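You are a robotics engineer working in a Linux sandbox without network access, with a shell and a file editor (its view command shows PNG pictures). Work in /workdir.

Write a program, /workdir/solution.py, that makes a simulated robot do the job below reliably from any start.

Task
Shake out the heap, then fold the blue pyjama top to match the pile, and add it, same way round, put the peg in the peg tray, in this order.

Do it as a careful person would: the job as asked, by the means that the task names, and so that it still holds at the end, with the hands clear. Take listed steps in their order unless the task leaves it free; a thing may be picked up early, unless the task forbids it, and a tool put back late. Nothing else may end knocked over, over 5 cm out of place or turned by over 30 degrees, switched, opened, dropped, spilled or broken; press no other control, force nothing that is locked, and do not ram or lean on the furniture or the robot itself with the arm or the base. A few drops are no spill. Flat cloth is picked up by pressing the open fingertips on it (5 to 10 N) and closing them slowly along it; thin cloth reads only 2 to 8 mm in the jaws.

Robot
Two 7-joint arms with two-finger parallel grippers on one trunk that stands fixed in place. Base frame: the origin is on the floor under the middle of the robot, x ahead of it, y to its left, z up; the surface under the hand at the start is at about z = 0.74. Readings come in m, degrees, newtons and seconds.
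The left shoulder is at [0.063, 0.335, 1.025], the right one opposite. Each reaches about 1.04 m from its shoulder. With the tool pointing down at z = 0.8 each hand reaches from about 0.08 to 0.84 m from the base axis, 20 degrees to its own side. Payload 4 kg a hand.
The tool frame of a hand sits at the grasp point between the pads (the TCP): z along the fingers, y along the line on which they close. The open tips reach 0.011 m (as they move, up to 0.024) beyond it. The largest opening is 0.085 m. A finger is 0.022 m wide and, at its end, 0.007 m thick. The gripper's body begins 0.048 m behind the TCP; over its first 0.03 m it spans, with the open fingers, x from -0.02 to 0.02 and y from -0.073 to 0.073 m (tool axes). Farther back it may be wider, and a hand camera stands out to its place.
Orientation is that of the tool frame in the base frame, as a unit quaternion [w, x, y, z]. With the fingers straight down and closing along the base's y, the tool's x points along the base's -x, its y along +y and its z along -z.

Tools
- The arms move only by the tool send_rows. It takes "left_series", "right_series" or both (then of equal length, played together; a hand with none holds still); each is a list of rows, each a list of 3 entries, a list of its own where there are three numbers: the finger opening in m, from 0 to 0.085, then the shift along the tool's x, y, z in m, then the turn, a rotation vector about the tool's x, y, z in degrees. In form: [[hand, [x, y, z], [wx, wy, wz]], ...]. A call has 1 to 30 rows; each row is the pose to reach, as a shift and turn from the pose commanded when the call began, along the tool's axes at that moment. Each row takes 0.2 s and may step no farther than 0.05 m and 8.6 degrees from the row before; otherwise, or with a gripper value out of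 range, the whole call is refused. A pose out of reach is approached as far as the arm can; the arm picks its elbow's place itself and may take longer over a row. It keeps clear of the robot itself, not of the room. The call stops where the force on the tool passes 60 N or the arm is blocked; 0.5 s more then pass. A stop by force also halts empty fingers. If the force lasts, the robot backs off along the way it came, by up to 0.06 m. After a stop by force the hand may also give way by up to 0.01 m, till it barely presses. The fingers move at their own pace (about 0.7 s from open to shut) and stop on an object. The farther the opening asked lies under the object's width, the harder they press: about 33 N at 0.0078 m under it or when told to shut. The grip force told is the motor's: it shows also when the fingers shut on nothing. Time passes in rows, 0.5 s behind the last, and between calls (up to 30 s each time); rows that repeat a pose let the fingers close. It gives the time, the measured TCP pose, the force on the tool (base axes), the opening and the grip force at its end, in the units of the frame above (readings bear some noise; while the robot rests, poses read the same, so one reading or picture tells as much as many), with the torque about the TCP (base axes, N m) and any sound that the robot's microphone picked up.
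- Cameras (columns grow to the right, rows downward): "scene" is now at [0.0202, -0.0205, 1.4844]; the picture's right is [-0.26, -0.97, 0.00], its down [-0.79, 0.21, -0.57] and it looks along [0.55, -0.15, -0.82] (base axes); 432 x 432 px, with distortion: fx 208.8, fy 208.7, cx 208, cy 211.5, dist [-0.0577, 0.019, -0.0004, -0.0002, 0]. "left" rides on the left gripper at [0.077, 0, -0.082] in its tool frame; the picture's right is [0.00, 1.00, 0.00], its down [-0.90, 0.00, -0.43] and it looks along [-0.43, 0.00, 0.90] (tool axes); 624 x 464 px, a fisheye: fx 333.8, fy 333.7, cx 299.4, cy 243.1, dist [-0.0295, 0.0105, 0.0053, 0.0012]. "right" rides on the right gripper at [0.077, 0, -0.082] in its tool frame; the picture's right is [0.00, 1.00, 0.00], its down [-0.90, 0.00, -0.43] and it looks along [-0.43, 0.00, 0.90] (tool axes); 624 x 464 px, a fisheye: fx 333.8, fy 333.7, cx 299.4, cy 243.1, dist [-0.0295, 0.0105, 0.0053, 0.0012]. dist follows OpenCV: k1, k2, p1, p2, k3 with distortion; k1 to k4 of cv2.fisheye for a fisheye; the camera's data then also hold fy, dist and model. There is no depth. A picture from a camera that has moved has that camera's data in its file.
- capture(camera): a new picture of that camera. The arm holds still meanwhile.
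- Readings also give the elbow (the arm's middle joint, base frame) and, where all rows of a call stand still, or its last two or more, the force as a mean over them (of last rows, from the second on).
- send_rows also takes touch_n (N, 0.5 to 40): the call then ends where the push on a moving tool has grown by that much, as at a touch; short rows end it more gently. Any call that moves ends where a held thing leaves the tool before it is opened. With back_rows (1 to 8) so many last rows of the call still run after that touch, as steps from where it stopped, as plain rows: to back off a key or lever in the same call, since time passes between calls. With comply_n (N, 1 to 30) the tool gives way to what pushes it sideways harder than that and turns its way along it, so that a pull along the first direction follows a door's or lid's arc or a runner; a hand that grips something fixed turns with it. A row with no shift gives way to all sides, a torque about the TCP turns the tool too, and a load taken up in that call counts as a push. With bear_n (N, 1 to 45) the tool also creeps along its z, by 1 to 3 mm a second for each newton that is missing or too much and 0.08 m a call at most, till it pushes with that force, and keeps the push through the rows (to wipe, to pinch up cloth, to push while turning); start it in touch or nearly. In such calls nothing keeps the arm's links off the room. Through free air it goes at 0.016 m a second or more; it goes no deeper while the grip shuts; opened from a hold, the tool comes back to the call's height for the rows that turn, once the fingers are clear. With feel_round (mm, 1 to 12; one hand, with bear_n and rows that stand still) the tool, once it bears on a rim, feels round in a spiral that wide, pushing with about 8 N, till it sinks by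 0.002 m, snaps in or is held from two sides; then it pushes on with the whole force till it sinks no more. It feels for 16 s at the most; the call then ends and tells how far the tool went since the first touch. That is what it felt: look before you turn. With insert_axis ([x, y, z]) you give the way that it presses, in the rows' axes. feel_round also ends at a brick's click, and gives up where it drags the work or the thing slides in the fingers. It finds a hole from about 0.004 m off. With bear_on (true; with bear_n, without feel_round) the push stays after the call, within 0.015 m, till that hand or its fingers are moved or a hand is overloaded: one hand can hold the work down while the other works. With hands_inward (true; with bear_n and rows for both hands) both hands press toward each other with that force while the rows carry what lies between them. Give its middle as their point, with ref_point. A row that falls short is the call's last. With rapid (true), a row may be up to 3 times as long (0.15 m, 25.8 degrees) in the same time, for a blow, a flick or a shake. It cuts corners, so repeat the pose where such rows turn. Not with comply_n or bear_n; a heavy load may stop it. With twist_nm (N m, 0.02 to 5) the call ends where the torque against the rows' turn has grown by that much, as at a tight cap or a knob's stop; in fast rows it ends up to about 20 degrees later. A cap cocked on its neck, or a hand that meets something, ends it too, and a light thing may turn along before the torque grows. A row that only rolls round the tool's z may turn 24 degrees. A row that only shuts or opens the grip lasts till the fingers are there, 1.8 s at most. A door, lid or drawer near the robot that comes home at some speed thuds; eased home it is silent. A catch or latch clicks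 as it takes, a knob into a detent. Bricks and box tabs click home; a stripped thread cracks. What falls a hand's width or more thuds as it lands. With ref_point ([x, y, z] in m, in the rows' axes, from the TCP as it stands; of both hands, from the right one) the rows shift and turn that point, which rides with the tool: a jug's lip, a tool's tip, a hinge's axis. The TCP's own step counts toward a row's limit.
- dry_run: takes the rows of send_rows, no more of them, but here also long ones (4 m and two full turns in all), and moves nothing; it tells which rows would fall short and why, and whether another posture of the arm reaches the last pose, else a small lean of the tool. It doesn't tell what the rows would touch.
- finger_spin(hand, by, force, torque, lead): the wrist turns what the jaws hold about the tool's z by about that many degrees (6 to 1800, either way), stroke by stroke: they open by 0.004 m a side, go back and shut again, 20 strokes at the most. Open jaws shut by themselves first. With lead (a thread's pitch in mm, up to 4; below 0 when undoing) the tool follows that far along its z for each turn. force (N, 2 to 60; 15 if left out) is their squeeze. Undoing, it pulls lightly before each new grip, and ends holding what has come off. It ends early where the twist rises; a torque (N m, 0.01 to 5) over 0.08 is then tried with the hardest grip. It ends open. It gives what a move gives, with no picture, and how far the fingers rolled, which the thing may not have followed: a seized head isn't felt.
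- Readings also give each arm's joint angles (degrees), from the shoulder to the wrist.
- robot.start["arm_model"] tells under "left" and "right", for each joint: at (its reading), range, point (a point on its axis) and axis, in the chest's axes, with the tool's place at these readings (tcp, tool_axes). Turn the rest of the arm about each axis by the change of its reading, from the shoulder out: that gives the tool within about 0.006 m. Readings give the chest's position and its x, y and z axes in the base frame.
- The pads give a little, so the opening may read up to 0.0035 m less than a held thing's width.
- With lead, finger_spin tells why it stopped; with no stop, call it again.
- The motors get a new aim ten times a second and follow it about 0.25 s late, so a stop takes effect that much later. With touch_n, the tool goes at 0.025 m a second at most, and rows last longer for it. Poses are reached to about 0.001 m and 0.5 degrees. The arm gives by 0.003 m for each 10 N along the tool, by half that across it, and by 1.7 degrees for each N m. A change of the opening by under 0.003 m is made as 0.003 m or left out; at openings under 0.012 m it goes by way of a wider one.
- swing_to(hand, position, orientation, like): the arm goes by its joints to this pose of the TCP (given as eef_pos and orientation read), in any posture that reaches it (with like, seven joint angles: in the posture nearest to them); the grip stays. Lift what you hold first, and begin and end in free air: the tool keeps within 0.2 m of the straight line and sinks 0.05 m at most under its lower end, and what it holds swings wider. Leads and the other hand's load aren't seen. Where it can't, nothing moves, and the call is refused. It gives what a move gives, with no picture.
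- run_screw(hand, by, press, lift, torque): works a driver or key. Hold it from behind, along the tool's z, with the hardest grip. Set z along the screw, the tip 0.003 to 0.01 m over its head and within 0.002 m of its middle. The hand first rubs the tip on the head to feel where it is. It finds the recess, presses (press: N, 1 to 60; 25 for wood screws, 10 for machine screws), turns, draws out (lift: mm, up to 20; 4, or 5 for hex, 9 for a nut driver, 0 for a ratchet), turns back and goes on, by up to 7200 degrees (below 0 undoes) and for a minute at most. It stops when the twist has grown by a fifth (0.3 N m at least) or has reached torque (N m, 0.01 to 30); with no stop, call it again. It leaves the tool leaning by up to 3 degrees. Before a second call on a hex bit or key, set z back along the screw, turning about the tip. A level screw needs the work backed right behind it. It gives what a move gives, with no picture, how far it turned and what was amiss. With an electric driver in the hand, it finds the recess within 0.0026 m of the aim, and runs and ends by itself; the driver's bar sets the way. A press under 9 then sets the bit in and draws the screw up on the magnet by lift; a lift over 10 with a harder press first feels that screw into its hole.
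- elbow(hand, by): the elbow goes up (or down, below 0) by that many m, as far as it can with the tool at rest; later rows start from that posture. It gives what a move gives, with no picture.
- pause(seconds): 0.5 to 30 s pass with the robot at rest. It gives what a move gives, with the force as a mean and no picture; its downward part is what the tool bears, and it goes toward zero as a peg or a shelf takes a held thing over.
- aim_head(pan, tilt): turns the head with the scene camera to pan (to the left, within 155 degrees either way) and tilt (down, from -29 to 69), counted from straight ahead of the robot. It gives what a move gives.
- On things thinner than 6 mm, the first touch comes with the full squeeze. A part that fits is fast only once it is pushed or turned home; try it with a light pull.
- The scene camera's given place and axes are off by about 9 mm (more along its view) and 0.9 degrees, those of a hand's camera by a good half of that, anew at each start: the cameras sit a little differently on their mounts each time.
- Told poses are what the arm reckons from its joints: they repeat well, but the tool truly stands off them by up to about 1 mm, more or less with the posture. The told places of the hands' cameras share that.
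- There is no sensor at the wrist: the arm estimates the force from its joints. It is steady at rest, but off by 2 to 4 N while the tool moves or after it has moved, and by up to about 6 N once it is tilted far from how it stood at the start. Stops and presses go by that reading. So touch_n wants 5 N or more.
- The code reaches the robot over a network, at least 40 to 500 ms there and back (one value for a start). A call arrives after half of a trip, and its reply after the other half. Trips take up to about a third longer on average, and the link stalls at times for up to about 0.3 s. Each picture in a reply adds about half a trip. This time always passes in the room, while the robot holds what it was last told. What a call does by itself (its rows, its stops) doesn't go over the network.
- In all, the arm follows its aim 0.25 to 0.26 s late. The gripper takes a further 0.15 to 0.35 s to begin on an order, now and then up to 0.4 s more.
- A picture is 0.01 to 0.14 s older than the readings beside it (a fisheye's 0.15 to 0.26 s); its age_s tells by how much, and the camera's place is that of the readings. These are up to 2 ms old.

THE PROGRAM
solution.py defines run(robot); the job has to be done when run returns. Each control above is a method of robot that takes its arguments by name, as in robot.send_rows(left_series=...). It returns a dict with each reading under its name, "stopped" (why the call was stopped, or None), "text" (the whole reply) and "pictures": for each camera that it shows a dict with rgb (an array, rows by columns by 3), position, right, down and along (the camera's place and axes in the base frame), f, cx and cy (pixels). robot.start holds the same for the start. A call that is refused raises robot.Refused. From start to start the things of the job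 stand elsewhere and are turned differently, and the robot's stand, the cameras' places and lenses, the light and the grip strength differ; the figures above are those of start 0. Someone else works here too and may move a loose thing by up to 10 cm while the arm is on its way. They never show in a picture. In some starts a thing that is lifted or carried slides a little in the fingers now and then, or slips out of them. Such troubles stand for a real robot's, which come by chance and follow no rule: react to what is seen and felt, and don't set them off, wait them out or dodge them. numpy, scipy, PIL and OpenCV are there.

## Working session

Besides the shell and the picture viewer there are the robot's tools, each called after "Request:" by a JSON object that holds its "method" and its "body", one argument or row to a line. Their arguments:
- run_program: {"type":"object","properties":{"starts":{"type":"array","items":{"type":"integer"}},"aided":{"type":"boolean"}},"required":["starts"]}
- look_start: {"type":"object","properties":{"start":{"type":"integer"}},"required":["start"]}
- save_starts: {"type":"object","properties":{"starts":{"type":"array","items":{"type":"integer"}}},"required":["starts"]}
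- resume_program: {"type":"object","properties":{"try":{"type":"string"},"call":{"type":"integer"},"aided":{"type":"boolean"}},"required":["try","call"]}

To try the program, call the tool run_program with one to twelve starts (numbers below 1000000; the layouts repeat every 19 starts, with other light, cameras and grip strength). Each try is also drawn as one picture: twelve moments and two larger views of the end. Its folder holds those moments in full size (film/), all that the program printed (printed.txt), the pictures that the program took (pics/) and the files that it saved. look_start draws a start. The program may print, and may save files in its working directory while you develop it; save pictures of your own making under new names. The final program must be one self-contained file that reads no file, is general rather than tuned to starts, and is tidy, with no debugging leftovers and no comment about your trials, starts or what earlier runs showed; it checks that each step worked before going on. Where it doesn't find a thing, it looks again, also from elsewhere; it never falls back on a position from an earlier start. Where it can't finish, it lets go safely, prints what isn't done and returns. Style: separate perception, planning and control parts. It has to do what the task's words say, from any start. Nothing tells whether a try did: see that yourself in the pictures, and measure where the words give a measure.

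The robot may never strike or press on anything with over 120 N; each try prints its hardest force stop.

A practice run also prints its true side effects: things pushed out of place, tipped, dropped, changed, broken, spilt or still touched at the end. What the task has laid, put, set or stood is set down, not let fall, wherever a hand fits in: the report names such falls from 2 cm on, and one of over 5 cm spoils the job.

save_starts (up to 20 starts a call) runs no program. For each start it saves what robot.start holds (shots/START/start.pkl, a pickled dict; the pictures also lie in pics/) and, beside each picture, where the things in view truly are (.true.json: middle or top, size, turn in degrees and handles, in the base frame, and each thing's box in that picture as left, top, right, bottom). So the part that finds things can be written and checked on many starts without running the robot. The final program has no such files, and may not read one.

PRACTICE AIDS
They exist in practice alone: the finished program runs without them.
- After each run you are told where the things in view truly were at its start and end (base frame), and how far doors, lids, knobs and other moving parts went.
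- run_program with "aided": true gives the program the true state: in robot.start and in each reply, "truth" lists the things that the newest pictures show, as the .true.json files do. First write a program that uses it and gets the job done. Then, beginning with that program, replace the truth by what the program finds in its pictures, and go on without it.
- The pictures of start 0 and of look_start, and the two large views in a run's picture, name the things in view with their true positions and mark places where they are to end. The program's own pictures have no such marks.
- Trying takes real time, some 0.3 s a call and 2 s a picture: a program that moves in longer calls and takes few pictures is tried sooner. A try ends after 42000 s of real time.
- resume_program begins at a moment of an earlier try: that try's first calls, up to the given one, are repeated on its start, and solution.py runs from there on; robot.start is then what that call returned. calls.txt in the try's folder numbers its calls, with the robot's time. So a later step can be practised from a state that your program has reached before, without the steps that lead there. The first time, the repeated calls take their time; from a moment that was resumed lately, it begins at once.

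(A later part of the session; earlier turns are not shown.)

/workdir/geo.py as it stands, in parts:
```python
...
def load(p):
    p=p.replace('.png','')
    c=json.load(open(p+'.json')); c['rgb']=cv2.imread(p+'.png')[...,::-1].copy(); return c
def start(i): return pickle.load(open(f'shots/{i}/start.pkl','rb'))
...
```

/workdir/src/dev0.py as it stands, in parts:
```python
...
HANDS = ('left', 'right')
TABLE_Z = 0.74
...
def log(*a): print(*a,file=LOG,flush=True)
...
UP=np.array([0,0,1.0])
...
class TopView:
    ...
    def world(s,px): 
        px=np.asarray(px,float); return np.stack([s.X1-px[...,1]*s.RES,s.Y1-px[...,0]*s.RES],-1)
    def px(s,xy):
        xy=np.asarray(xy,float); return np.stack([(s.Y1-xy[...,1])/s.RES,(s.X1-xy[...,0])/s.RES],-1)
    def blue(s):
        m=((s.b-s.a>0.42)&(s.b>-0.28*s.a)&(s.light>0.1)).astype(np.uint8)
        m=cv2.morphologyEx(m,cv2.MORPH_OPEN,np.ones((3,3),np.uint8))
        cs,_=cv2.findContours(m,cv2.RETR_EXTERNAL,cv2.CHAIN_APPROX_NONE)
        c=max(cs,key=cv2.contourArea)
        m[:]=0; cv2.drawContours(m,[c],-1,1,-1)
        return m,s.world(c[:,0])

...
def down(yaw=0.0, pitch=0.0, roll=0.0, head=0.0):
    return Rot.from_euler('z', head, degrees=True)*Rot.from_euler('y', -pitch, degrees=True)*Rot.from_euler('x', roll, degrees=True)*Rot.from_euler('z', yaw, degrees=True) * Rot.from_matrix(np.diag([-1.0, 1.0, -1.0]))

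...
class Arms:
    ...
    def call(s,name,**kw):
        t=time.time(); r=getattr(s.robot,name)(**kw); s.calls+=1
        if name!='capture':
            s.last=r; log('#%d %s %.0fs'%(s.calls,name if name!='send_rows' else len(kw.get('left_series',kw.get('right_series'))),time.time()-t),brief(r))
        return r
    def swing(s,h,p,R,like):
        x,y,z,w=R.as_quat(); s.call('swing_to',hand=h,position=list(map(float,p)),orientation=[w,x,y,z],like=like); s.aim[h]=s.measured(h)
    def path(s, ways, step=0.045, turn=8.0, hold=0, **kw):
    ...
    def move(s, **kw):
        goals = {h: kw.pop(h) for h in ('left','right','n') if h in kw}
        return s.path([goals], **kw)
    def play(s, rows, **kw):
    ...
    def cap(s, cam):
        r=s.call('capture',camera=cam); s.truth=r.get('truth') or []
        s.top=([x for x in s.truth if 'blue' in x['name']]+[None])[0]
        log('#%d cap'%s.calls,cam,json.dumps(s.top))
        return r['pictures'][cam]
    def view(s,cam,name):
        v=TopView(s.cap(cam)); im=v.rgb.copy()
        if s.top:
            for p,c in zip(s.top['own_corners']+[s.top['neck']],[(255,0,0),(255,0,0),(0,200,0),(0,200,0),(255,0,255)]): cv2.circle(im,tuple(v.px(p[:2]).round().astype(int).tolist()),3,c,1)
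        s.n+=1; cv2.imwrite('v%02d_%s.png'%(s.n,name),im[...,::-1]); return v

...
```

View /workdir/view/a.png

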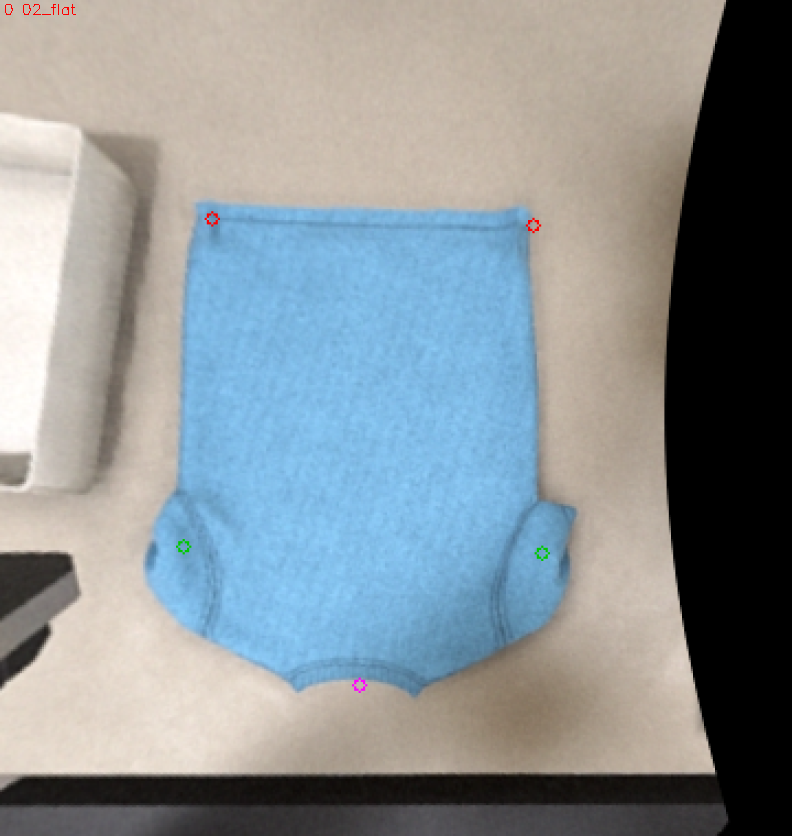

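```bash
cd /workdir; cat > src/dev1.py <<'E'

# ---------------- kinematics
class Kinematics:
    def __init__(self, start, hand):
        m = start['arm_model'][hand]
        self.hand = hand
        self.chest, self.axes = np.array(start['chest position']), np.array(start['chest axes']).T
        self.at, self.range = np.array(m['at']), np.array(m['range'])
        self.point = np.array(m['point']) @ self.axes.T + self.chest
        self.axis = np.array(m['axis']) @ self.axes.T
        self.axis /= np.linalg.norm(self.axis, axis=1)[:, None]
        self.tcp = self.axes @ m['tcp'] + self.chest
        self.tool = self.axes @ np.array(m['tool_axes']).T
    def forward(self, q):
        R, t = np.tile(np.eye(3), (len(q), 1, 1)), np.zeros((len(q), 3))
        points, axes = [], []
        for i, (p, a) in enumerate(zip(self.point, self.axis)):
            points.append(R @ p + t); axes.append(R @ a)
            R = R @ Rot.from_rotvec(np.radians(q[:, i] - self.at[i])[:, None] * a).as_matrix()
            t = points[-1] - R @ p
        return R @ self.tcp + t, R @ self.tool, np.stack(points, 1), np.stack(axes, 1)
    def follow(self, q, p, R, steps=2):
        for _ in range(steps):
            tcp, tool, points, axes = self.forward(q)
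            e = np.hstack([p - tcp, 0.3 * Rot.from_matrix(R @ tool.transpose(0, 2, 1)).as_rotvec()])
            J = np.concatenate([np.cross(axes, tcp[:, None] - points), 0.3 * axes], 2)
            dq = (J @ np.linalg.solve(J.transpose(0, 2, 1) @ J + 2e-4 * np.eye(6), e[..., None]))[..., 0]
            q = q + np.degrees(dq) / np.maximum(1, np.abs(dq).max(1) / 0.5)[:, None]
        return q
    def posture(self, p, R, swivel):
        side = 1 if self.hand == 'left' else -1
        d = p[:, :2] - self.point[1, :2]
        az = np.degrees(np.arctan2(d[:, 1], d[:, 0]))
        yaw = np.degrees(np.arctan2(-R[:, 0, 1], R[:, 1, 1]))
        roll = -side * ((yaw - az) % 360 - 180)
        q = np.zeros((len(p), 7)) + [0, 30, 0, 85, 0, 65, 0]
        q[:, 0], q[:, 2], q[:, 4] = -side * az - 0.9 * swivel, -1.1 * swivel, 0.6 * swivel
        q[:, 6] = np.clip(roll - 0.3*swivel, -160, 160)
        return self.follow(q, p, R, 12)
    def balls(self, q):
        tcp, tool, points, _ = self.forward(q)
        mix = lambda a, b, ts: [a + (b - a) * t for t in ts]
        x, y, z = tool[..., 0], tool[..., 1], tool[..., 2]
        c = (mix(points[:, 1], points[:, 3], (0.4, 0.6, 0.8)) + [points[:, 3]] + mix(points[:, 3], points[:, 5], (0.2, 0.4, 0.6, 0.8, 1))
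             + [tcp - z * s for s in (0.24, 0.17, 0.11)] + [tcp - z * 0.06 + y * s for s in (-0.03, 0.03)] + [tcp, tcp - z * 0.09 + x * 0.077, tcp - z * 0.17 + x * 0.05])
        return np.stack(c, 1)
RADII = np.array([0.05] * 3 + [0.07] + [0.05] * 4 + [0.055] + [0.045] * 3 + [0.03] * 2 + [0.02, 0.03, 0.04])

def simulate(kin, tracks, swivels, sub=3):
    """tracks: per option a list of (p, R). Returns cost per option, balls [option, moment, ball, 3], first posture."""
    P = np.array([[w[0] for w in t] for t in tracks]); R = np.array([[w[1].as_matrix() for w in t] for t in tracks])
    q0 = q = kin.posture(P[:, 0], R[:, 0], np.array(swivels, float))
    cost = np.zeros(len(P)); balls = []
    for k in range(P.shape[1]):
        j = max(k - 1, 0)
        turn = Rot.from_matrix(R[:, j].transpose(0, 2, 1) @ R[:, k]).as_rotvec()
        for t in (np.arange(1, sub + 1) / sub if k else [1]):
            p = P[:, j] + (P[:, k] - P[:, j]) * t
            q = kin.follow(q, p, R[:, j] @ Rot.from_rotvec(turn * t).as_matrix())
            b = kin.balls(q); balls.append(b)
            margin = np.minimum(q - kin.range[:, 0], kin.range[:, 1] - q)
            margin[:, 3] = np.minimum(q[:, 3] - 18, kin.range[3, 1] - q[:, 3]+4)
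            margin[:, 5] = np.minimum(margin[:, 5]+5, q[:,5]+5)
            c = (np.maximum(0, 1 - margin / np.array([30,30,30,12,40,14,25])) ** 2).sum(1) + np.maximum(0, np.linalg.norm(b[:, 14] - p, axis=1) - 0.002) * 300
            cost = np.maximum(cost, c)
    return cost, np.stack(balls, 1), q0

def choose(kins, options):
    """options[hand]: list of (track, extra cost). Returns cost, {hand: (track, posture)}, clearance"""
    best = {}
    for h, opts in options.items():
        full = [(t, c + s / 400, s) for t, c in opts for s in (0, 25, 50)]
        cost, balls, q0 = simulate(kins[h], [f[0] for f in full], [f[2] for f in full])
        cost += [f[1] for f in full]
        keep = np.argsort(cost)[:24]
        best[h] = [(cost[i], balls[i].astype(np.float32), full[i][0], q0[i]) for i in keep]
    if len(best) == 1:
        (h, b), = best.items()
        return b[0][0], {h: b[0][2:]}, 1
    top = None
    for l in best['left']:
        for r in best['right']:
            if top and l[0] + r[0] > top[0]: break
            gap = (np.linalg.norm(l[1][:, :, None] - r[1][:, None], axis=-1) - RADII[:, None] - RADII).min()
            c = l[0] + r[0] + max(0, 1 - gap / 0.06) ** 2 * 1.5
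            if not top or c < top[0]: top = (c, {'left': l[2:], 'right': r[2:]}, gap)
    return top

def pinch_pose(yaw, lean):
    """Fingers down, leant about the line on which they close, so that both tips stay level."""
    return down(yaw) * Rot.from_euler('y', lean, degrees=True)
def tip_drop(lean): return 0.024*np.cos(np.radians(lean))+0.011*abs(np.sin(np.radians(lean)))

def fold_options(p, line_point, inward, z=TABLE_Z):
    r = (line_point - p) @ inward
    base = np.degrees(np.arctan2(inward[1], inward[0])) - 90
    opts = []
    for dy in (0, 45, 90, 135, 180, 225, 270, 315):
        for lean in (0, -12, 12, -24, 24):
            R = pinch_pose(base + dy, lean)
            tip = lambda xy, h: np.r_[xy, z + h] - R.apply([0, 0, 0.024]) + [0,0,0.011*abs(np.sin(np.radians(lean)))]
            track = [(tip(p, 0.15), R), (tip(p, 0.004), R)]
            track += [(tip(p + inward * r * (1 - np.cos(a)), 0.012 * a / np.pi + 0.85 * r * np.sin(a)), R) for a in np.radians([45,90,135,180])]
            opts.append((track, (lean / 40) ** 2 + 0.25*abs(np.sin(np.radians(dy)))))
    return opts
E
cat src/dev0.py src/dev1.py > /tmp/devlib.py; cd /tmp; python3 - <<'E'
import sys; sys.path[:0]=['/tmp','/workdir']
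import os; os.chdir('/tmp')
from devlib import *
import pickle
s=pickle.load(open('/workdir/shots/0/start.pkl','rb'))
K={h:Kinematics(s,h) for h in HANDS}
np.set_printoptions(precision=0,suppress=True)
for x0,yc in [(0.19,0.0),(0.19,0.1),(0.24,0.2),(0.29,0.15),(0.29,0.05)]:
  for ang in (0,-20):
    ax=np.array([np.cos(np.radians(ang)),np.sin(np.radians(ang))]); lat=np.array([-ax[1],ax[0]])
    c=np.array([x0+0.27,yc])
    for sd in (1,-1):
        hem=c+ax*0.2+lat*sd*0.135; sl=c-ax*0.11+lat*sd*0.19
        out=[]
        t=time.time()
        for far in HANDS:
            near=[h for h in HANDS if h!=far][0]
            r=choose(K,{far:fold_options(hem,c+lat*sd*0.09,-lat*sd),near:fold_options(sl,c+lat*sd*0.09,-lat*sd)})
            out.append('far=%s cost %.2f gap %.3f'%(far,r[0],r[2]))
        print(x0,yc,ang,sd,out,round(time.time()-t,1))
E
```

```text
0.19 0.0 0 1 ['far=left cost 0.38 gap 0.047', 'far=right cost 0.38 gap 0.058'] 0.3
0.19 0.0 0 -1 ['far=left cost 0.39 gap 0.058', 'far=right cost 0.38 gap 0.046'] 0.3
0.19 0.0 -20 1 ['far=left cost 2.38 gap -0.008', 'far=right cost 0.27 gap 0.106'] 0.3
0.19 0.0 -20 -1 ['far=left cost 0.60 gap 0.054', 'far=right cost 0.04 gap 0.051'] 0.3
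0.19 0.1 0 1 ['far=left cost 0.56 gap 0.046', 'far=right cost 0.54 gap 0.072'] 0.3
0.19 0.1 0 -1 ['far=left cost 0.21 gap 0.068', 'far=right cost 0.25 gap 0.058'] 0.2
0.19 0.1 -20 1 ['far=left cost 0.98 gap 0.058', 'far=right cost 0.54 gap 0.097'] 0.3
0.19 0.1 -20 -1 ['far=left cost 0.52 gap 0.039', 'far=right cost 0.00 gap 0.083'] 0.3
0.24 0.2 0 1 ['far=left cost 0.77 gap 0.055', 'far=right cost 23.68 gap 0.071'] 0.2
0.24 0.2 0 -1 ['far=left cost 0.37 gap 0.050', 'far=right cost 0.60 gap 0.068'] 0.2
0.24 0.2 -20 1 ['far=left cost 8.13 gap 0.016', 'far=right cost 18.23 gap 0.097'] 0.2
0.24 0.2 -20 -1 ['far=left cost 1.71 gap 0.000', 'far=right cost 0.12 gap 0.061'] 0.3
0.29 0.15 0 1 ['far=left cost 0.81 gap 0.049', 'far=right cost 24.26 gap 0.058'] 0.2
0.29 0.15 0 -1 ['far=left cost 0.61 gap 0.055', 'far=right cost 0.62 gap 0.052'] 0.2
0.29 0.15 -20 1 ['far=left cost 2.30 gap 0.035', 'far=right cost 20.35 gap 0.097'] 0.2
0.29 0.15 -20 -1 ['far=left cost 1.18 gap 0.026', 'far=right cost 0.27 gap 0.078'] 0.3
0.29 0.05 0 1 ['far=left cost 0.67 gap 0.056', 'far=right cost 15.14 gap 0.047'] 0.3
0.29 0.05 0 -1 ['far=left cost 0.60 gap 0.062', 'far=right cost 0.66 gap 0.058'] 0.3
0.29 0.05 -20 1 ['far=left cost 1.24 gap 0.066', 'far=right cost 7.00 gap 0.085'] 0.2
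0.29 0.05 -20 -1 ['far=left cost 0.76 gap 0.057', 'far=right cost 0.17 gap 0.053'] 0.2
```

```bash
cd /workdir; cat > src/dev2.py <<'E'

TORSO=np.array([(0.25,0.161),(0.10,0.159),(0,0.151),(0,-0.151),(0.10,-0.159),(0.25,-0.161)])
YOKE=np.array([(0.395,0.137),(0.443,0.055),(0.432,0),(0.443,-0.055),(0.395,-0.137)])
def along(poly,step=0.01):
    t=np.r_[0,np.cumsum(np.linalg.norm(np.diff(poly,axis=0),axis=1))]; u=np.linspace(0,t[-1],int(t[-1]/step)+1)
    return np.stack([np.interp(u,t,poly[:,k]) for k in (0,1)],1)
def unit(deg): return np.array([np.cos(np.radians(deg)),np.sin(np.radians(deg))])
def placed(pts,pose): return pose[:2]+np.outer(pts[:,0],unit(pose[2]))+np.outer(pts[:,1],unit(pose[2]+90))
def fit_torso(v,m,guess):
    sd=(ndimage.distance_transform_edt(1-m)-ndimage.distance_transform_edt(m))*v.RES
    pts=np.vstack([along(TORSO),along(YOKE)])
    f=lambda x: ndimage.map_coordinates(sd,v.px(placed(pts,x))[:,::-1].T,order=1,mode='nearest')
    r=optimize.least_squares(f,guess,loss='soft_l1',f_scale=0.005,x_scale=[1,1,300],diff_step=None)
    return r.x,np.mean(np.abs(f(r.x))<0.01)

def reach(A,plan):
    for h in sorted(plan,key=lambda h:-plan[h][0][0][0][0]):
        tr,q=plan[h]; A.swing(h,tr[0][0],tr[0][1],q.tolist())
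def grab(A,plan,opening,force=7):
    A.path([{h:tr[1]+(opening,) for h,(tr,q) in plan.items()}],step=0.03)
    A.play({h:[A.pose(h)+(g,) for g in [opening]*2+[0.0]] for h in plan},bear_n=force)
def follow(A,plan,a,b=None,**kw):
    n=len(next(iter(plan.values()))[0])
    A.path([{h:tr[k]+(None,) for h,(tr,q) in plan.items()} for k in range(a,b or n)],**kw)
def release(A,hands,opening=0.03):
    A.move(**{h:(None,None,opening) for h in hands})
    A.move(**{h:(A.pose(h)[0]+UP*0.17,None,None) for h in hands})
def park(A,K,yc,name):
    spots={'right':([0.42,-0.4,1.1],down(200)),'left':([0.46,yc+0.02,1.22],down(90,20))}
    for h,(p,R) in spots.items():
        q=K[h].posture(np.array([p]),R.as_matrix()[None],np.array([10.]))[0]
        try: A.swing(h,p,R,q.tolist())
        except A.robot.Refused as e:
            log('refused',e); o=[x for x in HANDS if x!=h][0]
            A.move(**{o:(A.pose(o)[0]+[0,0.15 if o=='left' else -0.15,0.05],None,None)}); A.swing(h,p,R,q.tolist())
    A.move(left=(None,None,0.085))
    return A.view('left',name)

def side_fold(A,K,v,pose,sd,f=0.09):
    m,o=v.blue(); ax,lat=unit(pose[2]),unit(pose[2]+90)*sd
    pts=v.world(np.argwhere(m)[:,::-1])-pose[:2]; u,w=pts@ax,pts@lat
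    hem=pose[:2]+ax*0.022+lat*(w[(u>0.012)&(u<0.035)].max()-0.018)
    sel=(u>0.30); wm=w[sel].max(); us=np.clip(u[sel&(w>wm-0.015)].max()-0.015,0.31,0.38)
    sl=pose[:2]+ax*us+lat*(w[np.abs(u-us)<0.008].max()-0.018)
    log('fold',hem,sl,us,wm)
    line=pose[:2]+lat*f
    plans=[choose(K,{a:fold_options(hem,line,-lat),b:fold_options(sl,line,-lat)}) for a,b in (HANDS,HANDS[::-1])]
    cost,plan,gap=min(plans,key=lambda p:p[0]); log('plan',cost,gap,{h:plan[h][1].round() for h in plan})
    reach(A,plan); grab(A,plan,0.03); follow(A,plan,2,step=0.03); release(A,HANDS)

def stack_options(p,pose,sd,pile,half,hem_s=0.10):
    c,ang,zt=pile; a=unit(ang); hang=(p-pose[:2])@unit(pose[2]); opts=[]
    side=-unit(ang+90)*sd
    turn=(ang-pose[2]-180+180)%360-180
    at=lambda s,h: np.r_[c+a*s+side*half,zt+h]
    end=0.1145-(0.443-hang)
    for yaw in np.arange(0,360,90)+pose[2]:
        for lean in (0,-12,12):
          for tilt in (0,20):
            R=pinch_pose(yaw,lean); R2=Rot.from_euler('z',turn,degrees=True)*R
            R3=Rot.from_rotvec(-np.r_[unit(ang+90),0]*tilt,degrees=True)*R2
            tip=lambda P,R: (P-R.apply([0,0,0.024]),R)
            tr=[tip(np.r_[p,TABLE_Z+0.15],R),tip(np.r_[p,TABLE_Z+0.006],R),tip(np.r_[p-unit(pose[2])*0.06,TABLE_Z+0.2],R),
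                tip(np.r_[p-unit(pose[2])*0.16,zt+hang+0.03],Rot.from_euler('y',-tilt,degrees=True)*R),
                tip(at(hem_s+0.01,hang+0.03),R3),tip(at(hem_s,hang+0.005),R3),tip(at(hem_s-0.07,hang-0.04),R3),tip(at(-0.115,hang-hem_s-0.115+0.01),R2),
                tip(at(-0.06,0.195),R2),tip(at(0.02,0.13),R2),tip(at(end-0.01,0.05),R2),tip(at(end,0.018),R2)]
            opts.append((tr,(lean/40)**2+0.4*abs(np.sin(np.radians(yaw-pose[2])))+tilt/100))
    return opts

def stack(A,K,v,pose,pile):
    m,o=v.blue(); ax,lat=unit(pose[2]),unit(pose[2]+90)
    pts=v.world(np.argwhere(m)[:,::-1])-pose[:2]; u,w=pts@ax,pts@lat
    us=0.40; sel=np.abs(u-us)<0.008; lo,hi=w[sel].min()+0.018,w[sel].max()-0.018; log('shoulders',lo,hi,u.max())
    P={'right':pose[:2]+ax*us+lat*hi,'left':pose[:2]+ax*us+lat*lo}
    cost,plan,gap=choose(K,{h:stack_options(P[h],pose,sd,pile,(hi-lo)/2) for h,sd in (('right',1),('left',-1))})
    log('plan',cost,gap,{h:plan[h][1].round() for h in plan})
    reach(A,plan); grab(A,plan,0.04); follow(A,plan,2,5); A.cap('scene'); follow(A,plan,5,8,step=0.03); A.cap('scene'); follow(A,plan,8,step=0.03); release(A,HANDS,0.04)
E
cat src/dev0.py src/dev1.py src/dev2.py > solution.py; cat >> solution.py <<'E'
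def run(robot):
    A = Arms(robot); K={h:Kinematics(robot.start,h) for h in HANDS}
    A.call('aim_head',pan=-10,tilt=58)
    A.cap('scene'); t=[x for x in A.truth if 'yellow' in x['name']][0]; pile=(np.array(t['centre'][:2]),t['yaw']+90,0.79)
    v=A.view('left','pre'); m,o=v.blue()
    pose,sc=fit_torso(v,m,[o[:,0].max(),o[:,1].mean(),180]); log(pose,sc); yc=pose[1]
    for sd in (1,-1):
        side_fold(A,K,v,pose,sd); v=park(A,K,yc,'side')
    stack(A,K,v,pose,pile)
    v=park(A,K,pile[0][1]+0.05,'end'); A.cap('scene')
E
cat > /tmp/t.py <<'E'
import sys; sys.path[:0]=['/workdir']
from solution import *
import geo,glob
s=geo.start(0); K={h:Kinematics(s,h) for h in HANDS}
v=TopView(geo.load(sorted(glob.glob('/workdir/runs/009_start0/pics/*left.png'))[-1])); m,o=v.blue()
pose,sc=fit_torso(v,m,[o[:,0].max(),o[:,1].mean(),180]); print(pose,sc)
ax,lat=unit(pose[2]),unit(pose[2]+90)
P={'right':pose[:2]+ax*0.4+lat*0.07,'left':pose[:2]+ax*0.4-lat*0.07}
cost,plan,gap=choose(K,{h:stack_options(P[h],pose,sd,(np.array([0.373,-0.324]),2,0.79),0.07) for h,sd in (('right',1),('left',-1))})
print(cost,gap)
for h in plan: print(plan[h][1]); print(np.array([np.r_[w[0],w[1].apply([0,0,1]),w[1].apply([1,0,0])] for w in plan[h][0]]))
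E
cd /tmp; python3 t.py; python3 -c "
import pickle;s=pickle.load(open('/workdir/shots/0/start.pkl','rb'));print(s.keys())"
```

```text
dict_keys(['stopped', 'text', 'time_s', 'left_eef_pos', 'left_orientation', 'left_contact_force', 'left_torque', 'left_gripper_width', 'left_grip_force', 'left_joint angles', 'left_elbow', 'right_eef_pos', 'right_orientation', 'right_contact_force', 'right_torque', 'right_gripper_width', 'right_grip_force', 'right_joint angles', 'right_elbow', 'chest position', 'chest axes', 'head pan, tilt', 'pictures', 'arm_model'])Traceback (most recent call last):
  File "/tmp/t.py", line 4, in <module>
    s=geo.start(0); K={h:Kinematics(s,h) for h in HANDS}
  File "/workdir/geo.py", line 24, in start
    def start(i): return pickle.load(open(f'shots/{i}/start.pkl','rb'))
                                     ~~~~^^^^^^^^^^^^^^^^^^^^^^^^^^^^^
FileNotFoundError: [Errno 2] No such file or directory: 'shots/0/start.pkl'
```

```bash
cd /workdir; sed -i "s#f'shots/{i}#f'/workdir/shots/{i}#" geo.py; python3 -c "
from geo import *
open('src/devmodel.py','w').write('\nDEV_MODEL='+repr(start(0)['arm_model'])+'\n')"
sed -i "s/m = start\['arm_model'\]\[hand\]/m = start.get('arm_model',DEV_MODEL)[hand]/" src/dev1.py
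sed -n '/^def run/,$p' solution.py > src/run.py; cat src/dev0.py src/devmodel.py src/dev1.py src/dev2.py src/run.py > solution.py; cd /tmp; python3 t.py
```

```text
[  0.713   0.113 179.492] 1.0
31.20876043312417 0.07021156251430512
[ 12.018   6.545  -4.293 129.666 -16.739  41.724 -93.458]
[[ 0.314  0.192  0.913 -0.002 -0.208 -0.978  0.009  0.978 -0.208]
 [ 0.314  0.192  0.769 -0.002 -0.208 -0.978  0.009  0.978 -0.208]
 [ 0.374  0.191  0.963 -0.002 -0.208 -0.978  0.009  0.978 -0.208]
 [ 0.466  0.19   1.242  0.333 -0.208 -0.92   0.079  0.978 -0.192]
 [ 0.472 -0.245  1.242  0.342 -0.196 -0.919  0.037  0.98  -0.195]
 [ 0.462 -0.246  1.217  0.342 -0.196 -0.919  0.037  0.98  -0.195]
 [ 0.392 -0.248  1.172  0.342 -0.196 -0.919  0.037  0.98  -0.195]
 [ 0.255 -0.253  1.008  0.007 -0.208 -0.978 -0.034  0.978 -0.208]
 [ 0.31  -0.251  1.008  0.007 -0.208 -0.978 -0.034  0.978 -0.208]
 [ 0.39  -0.248  0.943  0.007 -0.208 -0.978 -0.034  0.978 -0.208]
 [ 0.432 -0.247  0.863  0.007 -0.208 -0.978 -0.034  0.978 -0.208]
 [ 0.442 -0.247  0.831  0.007 -0.208 -0.978 -0.034  0.978 -0.208]]
[ 55.94   27.241  -0.146  96.698   0.079  56.064 -56.592]
[[ 0.312  0.047  0.914  0.     0.    -1.     1.    -0.009  0.   ]
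 [ 0.312  0.047  0.77   0.     0.    -1.     1.    -0.009  0.   ]
 [ 0.372  0.046  0.964  0.     0.    -1.     1.    -0.009  0.   ]
 [ 0.464  0.045  1.243  0.342 -0.    -0.94   0.94  -0.009  0.342]
 [ 0.477 -0.39   1.243  0.342  0.012 -0.94   0.939  0.033  0.342]
 [ 0.467 -0.391  1.218  0.342  0.012 -0.94   0.939  0.033  0.342]
 [ 0.397 -0.393  1.173  0.342  0.012 -0.94   0.939  0.033  0.342]
 [ 0.261 -0.398  1.009  0.     0.    -1.     0.999  0.035  0.   ]
 [ 0.315 -0.396  1.009  0.     0.    -1.     0.999  0.035  0.   ]
 [ 0.395 -0.393  0.944  0.     0.    -1.     0.999  0.035  0.   ]
 [ 0.437 -0.392  0.864  0.     0.    -1.     0.999  0.035  0.   ]
 [ 0.447 -0.391  0.832  0.     0.    -1.     0.999  0.035  0.   ]]
```

```bash
cd /workdir && ls -la . src runs view 2>/dev/null | head -100 && cat src/dev0.py
```

```text
.:
total 72
drwxr-xr-x  8 agent agent  4096 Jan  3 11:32 .
drwxr-xr-x 22 root  root   4096 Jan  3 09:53 ..
-rw-r--r--  1 agent agent  1558 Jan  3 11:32 geo.py
-rw-r--r--  1 agent agent  2203 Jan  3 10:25 kin.py
-rw-r--r--  1 agent agent  2977 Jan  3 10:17 lib0.py
drwxr-xr-x  2 agent agent  4096 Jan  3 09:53 pics
drwxr-xr-x 17 agent agent  4096 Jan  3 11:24 runs
-rw-r--r--  1 agent agent   620 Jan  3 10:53 sheet.py
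drwxr-xr-x 21 agent agent  4096 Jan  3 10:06 shots
-rw-r--r--  1 agent agent 22272 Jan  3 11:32 solution.py
drwxr-xr-x  2 agent agent  4096 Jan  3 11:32 src
drwxr-xr-x  3 agent agent  4096 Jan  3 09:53 start0
drwxr-xr-x  2 agent agent  4096 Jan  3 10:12 view

runs:
total 68
drwxr-xr-x 17 agent agent 4096 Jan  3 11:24 .
drwxr-xr-x  8 agent agent 4096 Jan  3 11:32 ..
drwxr-xr-x  3 agent agent 4096 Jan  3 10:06 002_start1
drwxr-xr-x  4 agent agent 4096 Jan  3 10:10 003_start0
drwxr-xr-x  4 agent agent 4096 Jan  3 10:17 004_start0
drwxr-xr-x  4 agent agent 4096 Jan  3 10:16 004_start1
drwxr-xr-x  4 agent agent 4096 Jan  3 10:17 004_start4
drwxr-xr-x  4 agent agent 4096 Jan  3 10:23 005_start1
drwxr-xr-x  4 agent agent 4096 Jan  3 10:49 006_start0
drwxr-xr-x  4 agent agent 4096 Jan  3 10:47 006_start1
drwxr-xr-x  4 agent agent 4096 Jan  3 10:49 006_start13
drwxr-xr-x  4 agent agent 4096 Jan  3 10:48 006_start17
drwxr-xr-x  4 agent agent 4096 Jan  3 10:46 006_start5
drwxr-xr-x  4 agent agent 4096 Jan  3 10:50 006_start7
drwxr-xr-x  4 agent agent 4096 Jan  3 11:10 007_start0
drwxr-xr-x  4 agent agent 4096 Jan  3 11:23 008_start5
drwxr-xr-x  4 agent agent 4096 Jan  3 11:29 009_start0

src:
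total 44
drwxr-xr-x 2 agent agent 4096 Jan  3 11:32 .
drwxr-xr-x 8 agent agent 4096 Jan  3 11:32 ..
-rw-r--r-- 1 agent agent 9424 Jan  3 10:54 dev0.py
-rw-r--r-- 1 agent agent 6033 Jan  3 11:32 dev1.py
-rw-r--r-- 1 agent agent 4770 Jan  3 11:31 dev2.py
-rw-r--r-- 1 agent agent 1514 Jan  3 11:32 devmodel.py
-rw-r--r-- 1 agent agent  531 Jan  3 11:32 run.py

view:
total 8168
drwxr-xr-x 2 agent agent    4096 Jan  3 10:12 .
drwxr-xr-x 8 agent agent    4096 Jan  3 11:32 ..
-rw-r--r-- 1 agent agent  607090 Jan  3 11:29 a.png
-rw-r--r-- 1 agent agent 2250542 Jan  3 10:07 heaps.png
-rw-r--r-- 1 agent agent 3459593 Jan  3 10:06 sc0.png
-rw-r--r-- 1 agent agent 2031157 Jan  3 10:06 sc12.png
import time, json
import cv2
import numpy as np
from scipy import ndimage, optimize
from scipy.spatial.transform import Rotation as Rot
HANDS = ('left', 'right')
TABLE_Z = 0.74
LOG=open('log.txt','w')
def log(*a): print(*a,file=LOG,flush=True)
np.set_printoptions(precision=3,suppress=True,linewidth=200)
UP=np.array([0,0,1.0])

def project(cam, points):
    d = np.asarray(points, float) - np.asarray(cam['position'])
    x, y, z = (d @ np.asarray(cam[k]) for k in ('right', 'down', 'along'))
    k = cam['dist']
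    if cam['model'] == 'fisheye':
        r = np.hypot(x, y) + 1e-12
        t = np.arctan2(r, z)
        g = t * (1 + k[0] * t**2 + k[1] * t**4 + k[2] * t**6 + k[3] * t**8) / r
        u, v = x * g, y * g
    else:
        a, b = x / np.maximum(z, 1e-3), y / np.maximum(z, 1e-3)
        r2 = a * a + b * b
        g = 1 + k[0] * r2 + k[1] * r2**2 + k[4] * r2**3
        u = a * g + 2 * k[2] * a * b + k[3] * (r2 + 2 * a * a)
        v = b * g + k[2] * (r2 + 2 * b * b) + 2 * k[3] * a * b
    return np.stack([cam['f'] * u + cam['cx'], cam['fy'] * v + cam['cy']], -1)

class TopView:
    X1,Y1,RES=1.05,0.7,0.002
    SHAPE=(475,750)
    def __init__(s,cam,z=TABLE_Z+0.003):
        r,c=np.indices(s.SHAPE)
        uv=project(cam,np.stack([s.X1-r*s.RES,s.Y1-c*s.RES,np.full(s.SHAPE,z)],-1)).astype(np.float32)
        s.rgb=cv2.remap(cam['rgb'],uv[...,0],uv[...,1],cv2.INTER_LINEAR)
        f=cv2.GaussianBlur(s.rgb.astype(np.float32),(0,0),0.8)+4
        a,b=np.log(f[...,0]/f[...,1]),np.log(f[...,2]/f[...,1])
        neutral=(f[...,1]>70)&(np.abs(a-0.07)<0.17)&(np.abs(b+0.1)<0.2)
        neutral[:100]=False; neutral[390:]=False; neutral[:,:130]=False; neutral[:,600:]=False
        s.a,s.b=a-np.median(a[neutral]),b-np.median(b[neutral]); s.light=f[...,1]/np.median(f[...,1][neutral])
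    def world(s,px): 
        px=np.asarray(px,float); return np.stack([s.X1-px[...,1]*s.RES,s.Y1-px[...,0]*s.RES],-1)
    def px(s,xy):
        xy=np.asarray(xy,float); return np.stack([(s.Y1-xy[...,1])/s.RES,(s.X1-xy[...,0])/s.RES],-1)
    def blue(s):
        m=((s.b-s.a>0.42)&(s.b>-0.28*s.a)&(s.light>0.1)).astype(np.uint8)
        m=cv2.morphologyEx(m,cv2.MORPH_OPEN,np.ones((3,3),np.uint8))
        cs,_=cv2.findContours(m,cv2.RETR_EXTERNAL,cv2.CHAIN_APPROX_NONE)
        c=max(cs,key=cv2.contourArea)
        m[:]=0; cv2.drawContours(m,[c],-1,1,-1)
        return m,s.world(c[:,0])

def resample(outline,step=0.002):
    p=np.vstack([outline,outline[:1]]); t=np.r_[0,np.cumsum(np.linalg.norm(np.diff(p,axis=0),axis=1))]
    u=np.arange(0,t[-1],step); return np.stack([np.interp(u,t,p[:,k]) for k in (0,1)],1)

def tips(outline,arm=0.03,widest=125):
    p=resample(ndimage.gaussian_filter1d(outline,1.0,axis=0,mode='wrap')); k=round(arm/0.002)
    a=np.roll(p,k,0)-p; b=np.roll(p,-k,0)-p
    a/=np.linalg.norm(a,axis=1)[:,None]; b/=np.linalg.norm(b,axis=1)[:,None]
    sign=np.sign(np.sum(p[:,0]*np.roll(p[:,1],-1)-p[:,1]*np.roll(p[:,0],-1)))
    ang=np.degrees(np.arctan2(sign*(b[:,0]*a[:,1]-b[:,1]*a[:,0]),(a*b).sum(1)))%360
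    ang=ndimage.gaussian_filter1d(ang,1,mode='wrap')
    idx=np.flatnonzero((ang==ndimage.minimum_filter1d(ang,k+1,mode='wrap'))&(ang<widest))
    return [dict(p=p[i],angle=ang[i],inward=(a[i]+b[i])/np.linalg.norm(a[i]+b[i])) for i in idx]

def down(yaw=0.0, pitch=0.0, roll=0.0, head=0.0):
    return Rot.from_euler('z', head, degrees=True)*Rot.from_euler('y', -pitch, degrees=True)*Rot.from_euler('x', roll, degrees=True)*Rot.from_euler('z', yaw, degrees=True) * Rot.from_matrix(np.diag([-1.0, 1.0, -1.0]))

SHOULDER={'left':np.array([0.06,0.335]),'right':np.array([0.06,-0.335])}
def easy(h,p,yaw):
    """Fingers down, leant away from the shoulder as far as the height and distance need."""
    d=np.asarray(p[:2])-SHOULDER[h]; r=np.linalg.norm(d); az=np.degrees(np.arctan2(d[1],d[0]))
    for lean in sorted(range(-40,70,2),key=abs):
        w=np.hypot(r-0.31*np.sin(np.radians(lean)),p[2]+0.31*np.cos(np.radians(lean))-1.025)
        if 0.31<w<0.675: break
    return down(yaw-az,lean,0,az)

def brief(r):
    out=['t=%.1f'%r['time_s']]
    for h in HANDS:
        out.append('%s p%s f%s w%.4f q%s'%(h[0].upper(),r[h+'_eef_pos'],r[h+'_contact_force'],r[h+'_gripper_width'],np.round(r[h+'_joint angles']).astype(int).tolist()))
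    out+=[l for l in r['text'].split('\n') if not l.startswith(('time_s','left_','right_','chest','head pan')) and 'allow a turn' not in l]
    if r['stopped']: out.append('STOPPED '+str(r['stopped']))
    return ' | '.join(out).replace(', ',',')

class Arms:
    def __init__(s, robot):
        s.robot = robot; s.last = robot.start; s.calls=0; s.truth=robot.start.get('truth'); s.n=0
        s.grip = {h: (0.0 if robot.start[h+'_grip_force']>10 else min(0.085, robot.start[h+'_gripper_width'])) for h in HANDS}
        s.aim={h:s.measured(h) for h in HANDS}
    def measured(s, h):
        w,x,y,z = s.last[h+'_orientation']
        return np.array(s.last[h+'_eef_pos']), Rot.from_quat([x,y,z,w])
    def pose(s,h): return s.aim[h]
    def call(s,name,**kw):
        t=time.time(); r=getattr(s.robot,name)(**kw); s.calls+=1
        if name!='capture':
            s.last=r; log('#%d %s %.0fs'%(s.calls,name if name!='send_rows' else len(kw.get('left_series',kw.get('right_series'))),time.time()-t),brief(r))
        return r
    def swing(s,h,p,R,like):
        x,y,z,w=R.as_quat(); s.call('swing_to',hand=h,position=list(map(float,p)),orientation=[w,x,y,z],like=like); s.aim[h]=s.measured(h)
    def path(s, ways, step=0.045, turn=8.0, hold=0, **kw):
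        cur={h:s.pose(h)+(s.grip[h],) for w in ways for h in w if h in HANDS}
        rows={h:[] for h in cur}
        for w in ways:
            n=w.get('n',1); seg={}
            for h in cur:
                p0,R0,g0=cur[h]; p,R,g=w.get(h,(None,None,None))
                p = p0 if p is None else np.array(p,float); g=g0 if g is None else g
                R = R0 if R is None else R if isinstance(R,Rot) else easy(h,p,R)
                n = max(n, int(np.ceil(np.linalg.norm(p-p0)/w.get('step',step))), int(np.ceil(np.degrees((R0.inv()*R).magnitude())/turn)))
                seg[h]=(p0,R0,p,R,g); cur[h]=(p,R,g)
            for h,(p0,R0,p,R,g) in seg.items():
                rv = (R0.inv()*R).as_rotvec()
                rows[h]+=[(p0+(p-p0)*t, R0*Rot.from_rotvec(rv*t), g) for t in np.arange(1,n+1)/n]
        for h in rows: rows[h]+=[rows[h][-1]]*hold
        return s.play(rows, **kw)
    def move(s, **kw):
        goals = {h: kw.pop(h) for h in ('left','right','n') if h in kw}
        return s.path([goals], **kw)
    def play(s, rows, **kw):
        n = len(next(iter(rows.values())))
        for i in range(0,n,30):
            args = {}
            for h,r in rows.items():
                p0,R0 = s.pose(h)
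                args[h+'_series'] = [[float(g), R0.inv().apply(p-p0).tolist(), (R0.inv()*R).as_rotvec(degrees=True).tolist()] for p,R,g in r[i:i+30]]
                s.grip[h] = r[i:i+30][-1][2]
            s.call('send_rows',**args, **kw)
            for h,r in rows.items():
                want=r[i:i+30][-1][:2]; got=s.measured(h)
                off=np.linalg.norm(want[0]-got[0]); offr=np.degrees((want[1].inv()*got[1]).magnitude())
                if 'bear_n' in kw or s.last['stopped'] or off>0.003 or offr>1:
                    s.aim[h]=got
                    if 'bear_n' not in kw: log('   off',h,round(off,4),round(offr,1))
                else: s.aim[h]=want
            if s.last['stopped']: break
        return s.last
    def cap(s, cam):
        r=s.call('capture',camera=cam); s.truth=r.get('truth') or []
        s.top=([x for x in s.truth if 'blue' in x['name']]+[None])[0]
        log('#%d cap'%s.calls,cam,json.dumps(s.top))
        return r['pictures'][cam]
    def view(s,cam,name):
        v=TopView(s.cap(cam)); im=v.rgb.copy()
        if s.top:
            for p,c in zip(s.top['own_corners']+[s.top['neck']],[(255,0,0),(255,0,0),(0,200,0),(0,200,0),(255,0,255)]): cv2.circle(im,tuple(v.px(p[:2]).round().astype(int).tolist()),3,c,1)
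        s.n+=1; cv2.imwrite('v%02d_%s.png'%(s.n,name),im[...,::-1]); return v

def closing_yaw(h,direction):
    """Yaw in the hand's easy range at which the jaws close along direction."""
    y=np.degrees(np.arctan2(direction[1],direction[0]))-90
    mid=160 if h=='left' else 200
    return mid+(y-mid+90)%180-90

def pinch(A,spots,opening=0.035,force=7,z=TABLE_Z,slow=True):
    A.path([{h:([p[0],p[1],z+0.12],down(yaw),opening) for h,(p,yaw) in spots.items()},
            {h:([p[0],p[1],z+0.029],down(yaw),opening) for h,(p,yaw) in spots.items()}])
    gs=[opening]*3+([opening/2,0.0] if slow else [0.0])
    A.play({h:[A.pose(h)+(g,) for g in gs] for h in spots},bear_n=force)

def shake(A,hands,n=2,d=(0,0,-0.1)):
    A.play({h:[(A.pose(h)[0]+np.array(d)*k,A.pose(h)[1],0.0) for k in (1,1,0,0)*n] for h in hands},rapid=True)

def stretch(A,most,force=5):
    l,r=A.pose('left')[0],A.pose('right')[0]; d=np.linalg.norm(l-r); u=(l-r)/d
    A.move(left=(l+u*(most-d)/2,None,None),right=(r-u*(most-d)/2,None,None),touch_n=force,step=0.005)
    d=np.linalg.norm(A.pose('left')[0]-A.pose('right')[0]); log('stretched',round(d,3)); return d

def look(A,yc,name):
    A.path([{h:(A.pose(h)[0]+UP*0.08,None,None) for h in HANDS if A.pose(h)[0][2]<0.9} or dict(left=(None,None,None)),
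        dict(left=([0.46,yc-0.02,1.22],down(90,20),0.085),right=([0.42,-0.4,1.1],down(200),0.085))])
    return A.view('left',name)
```

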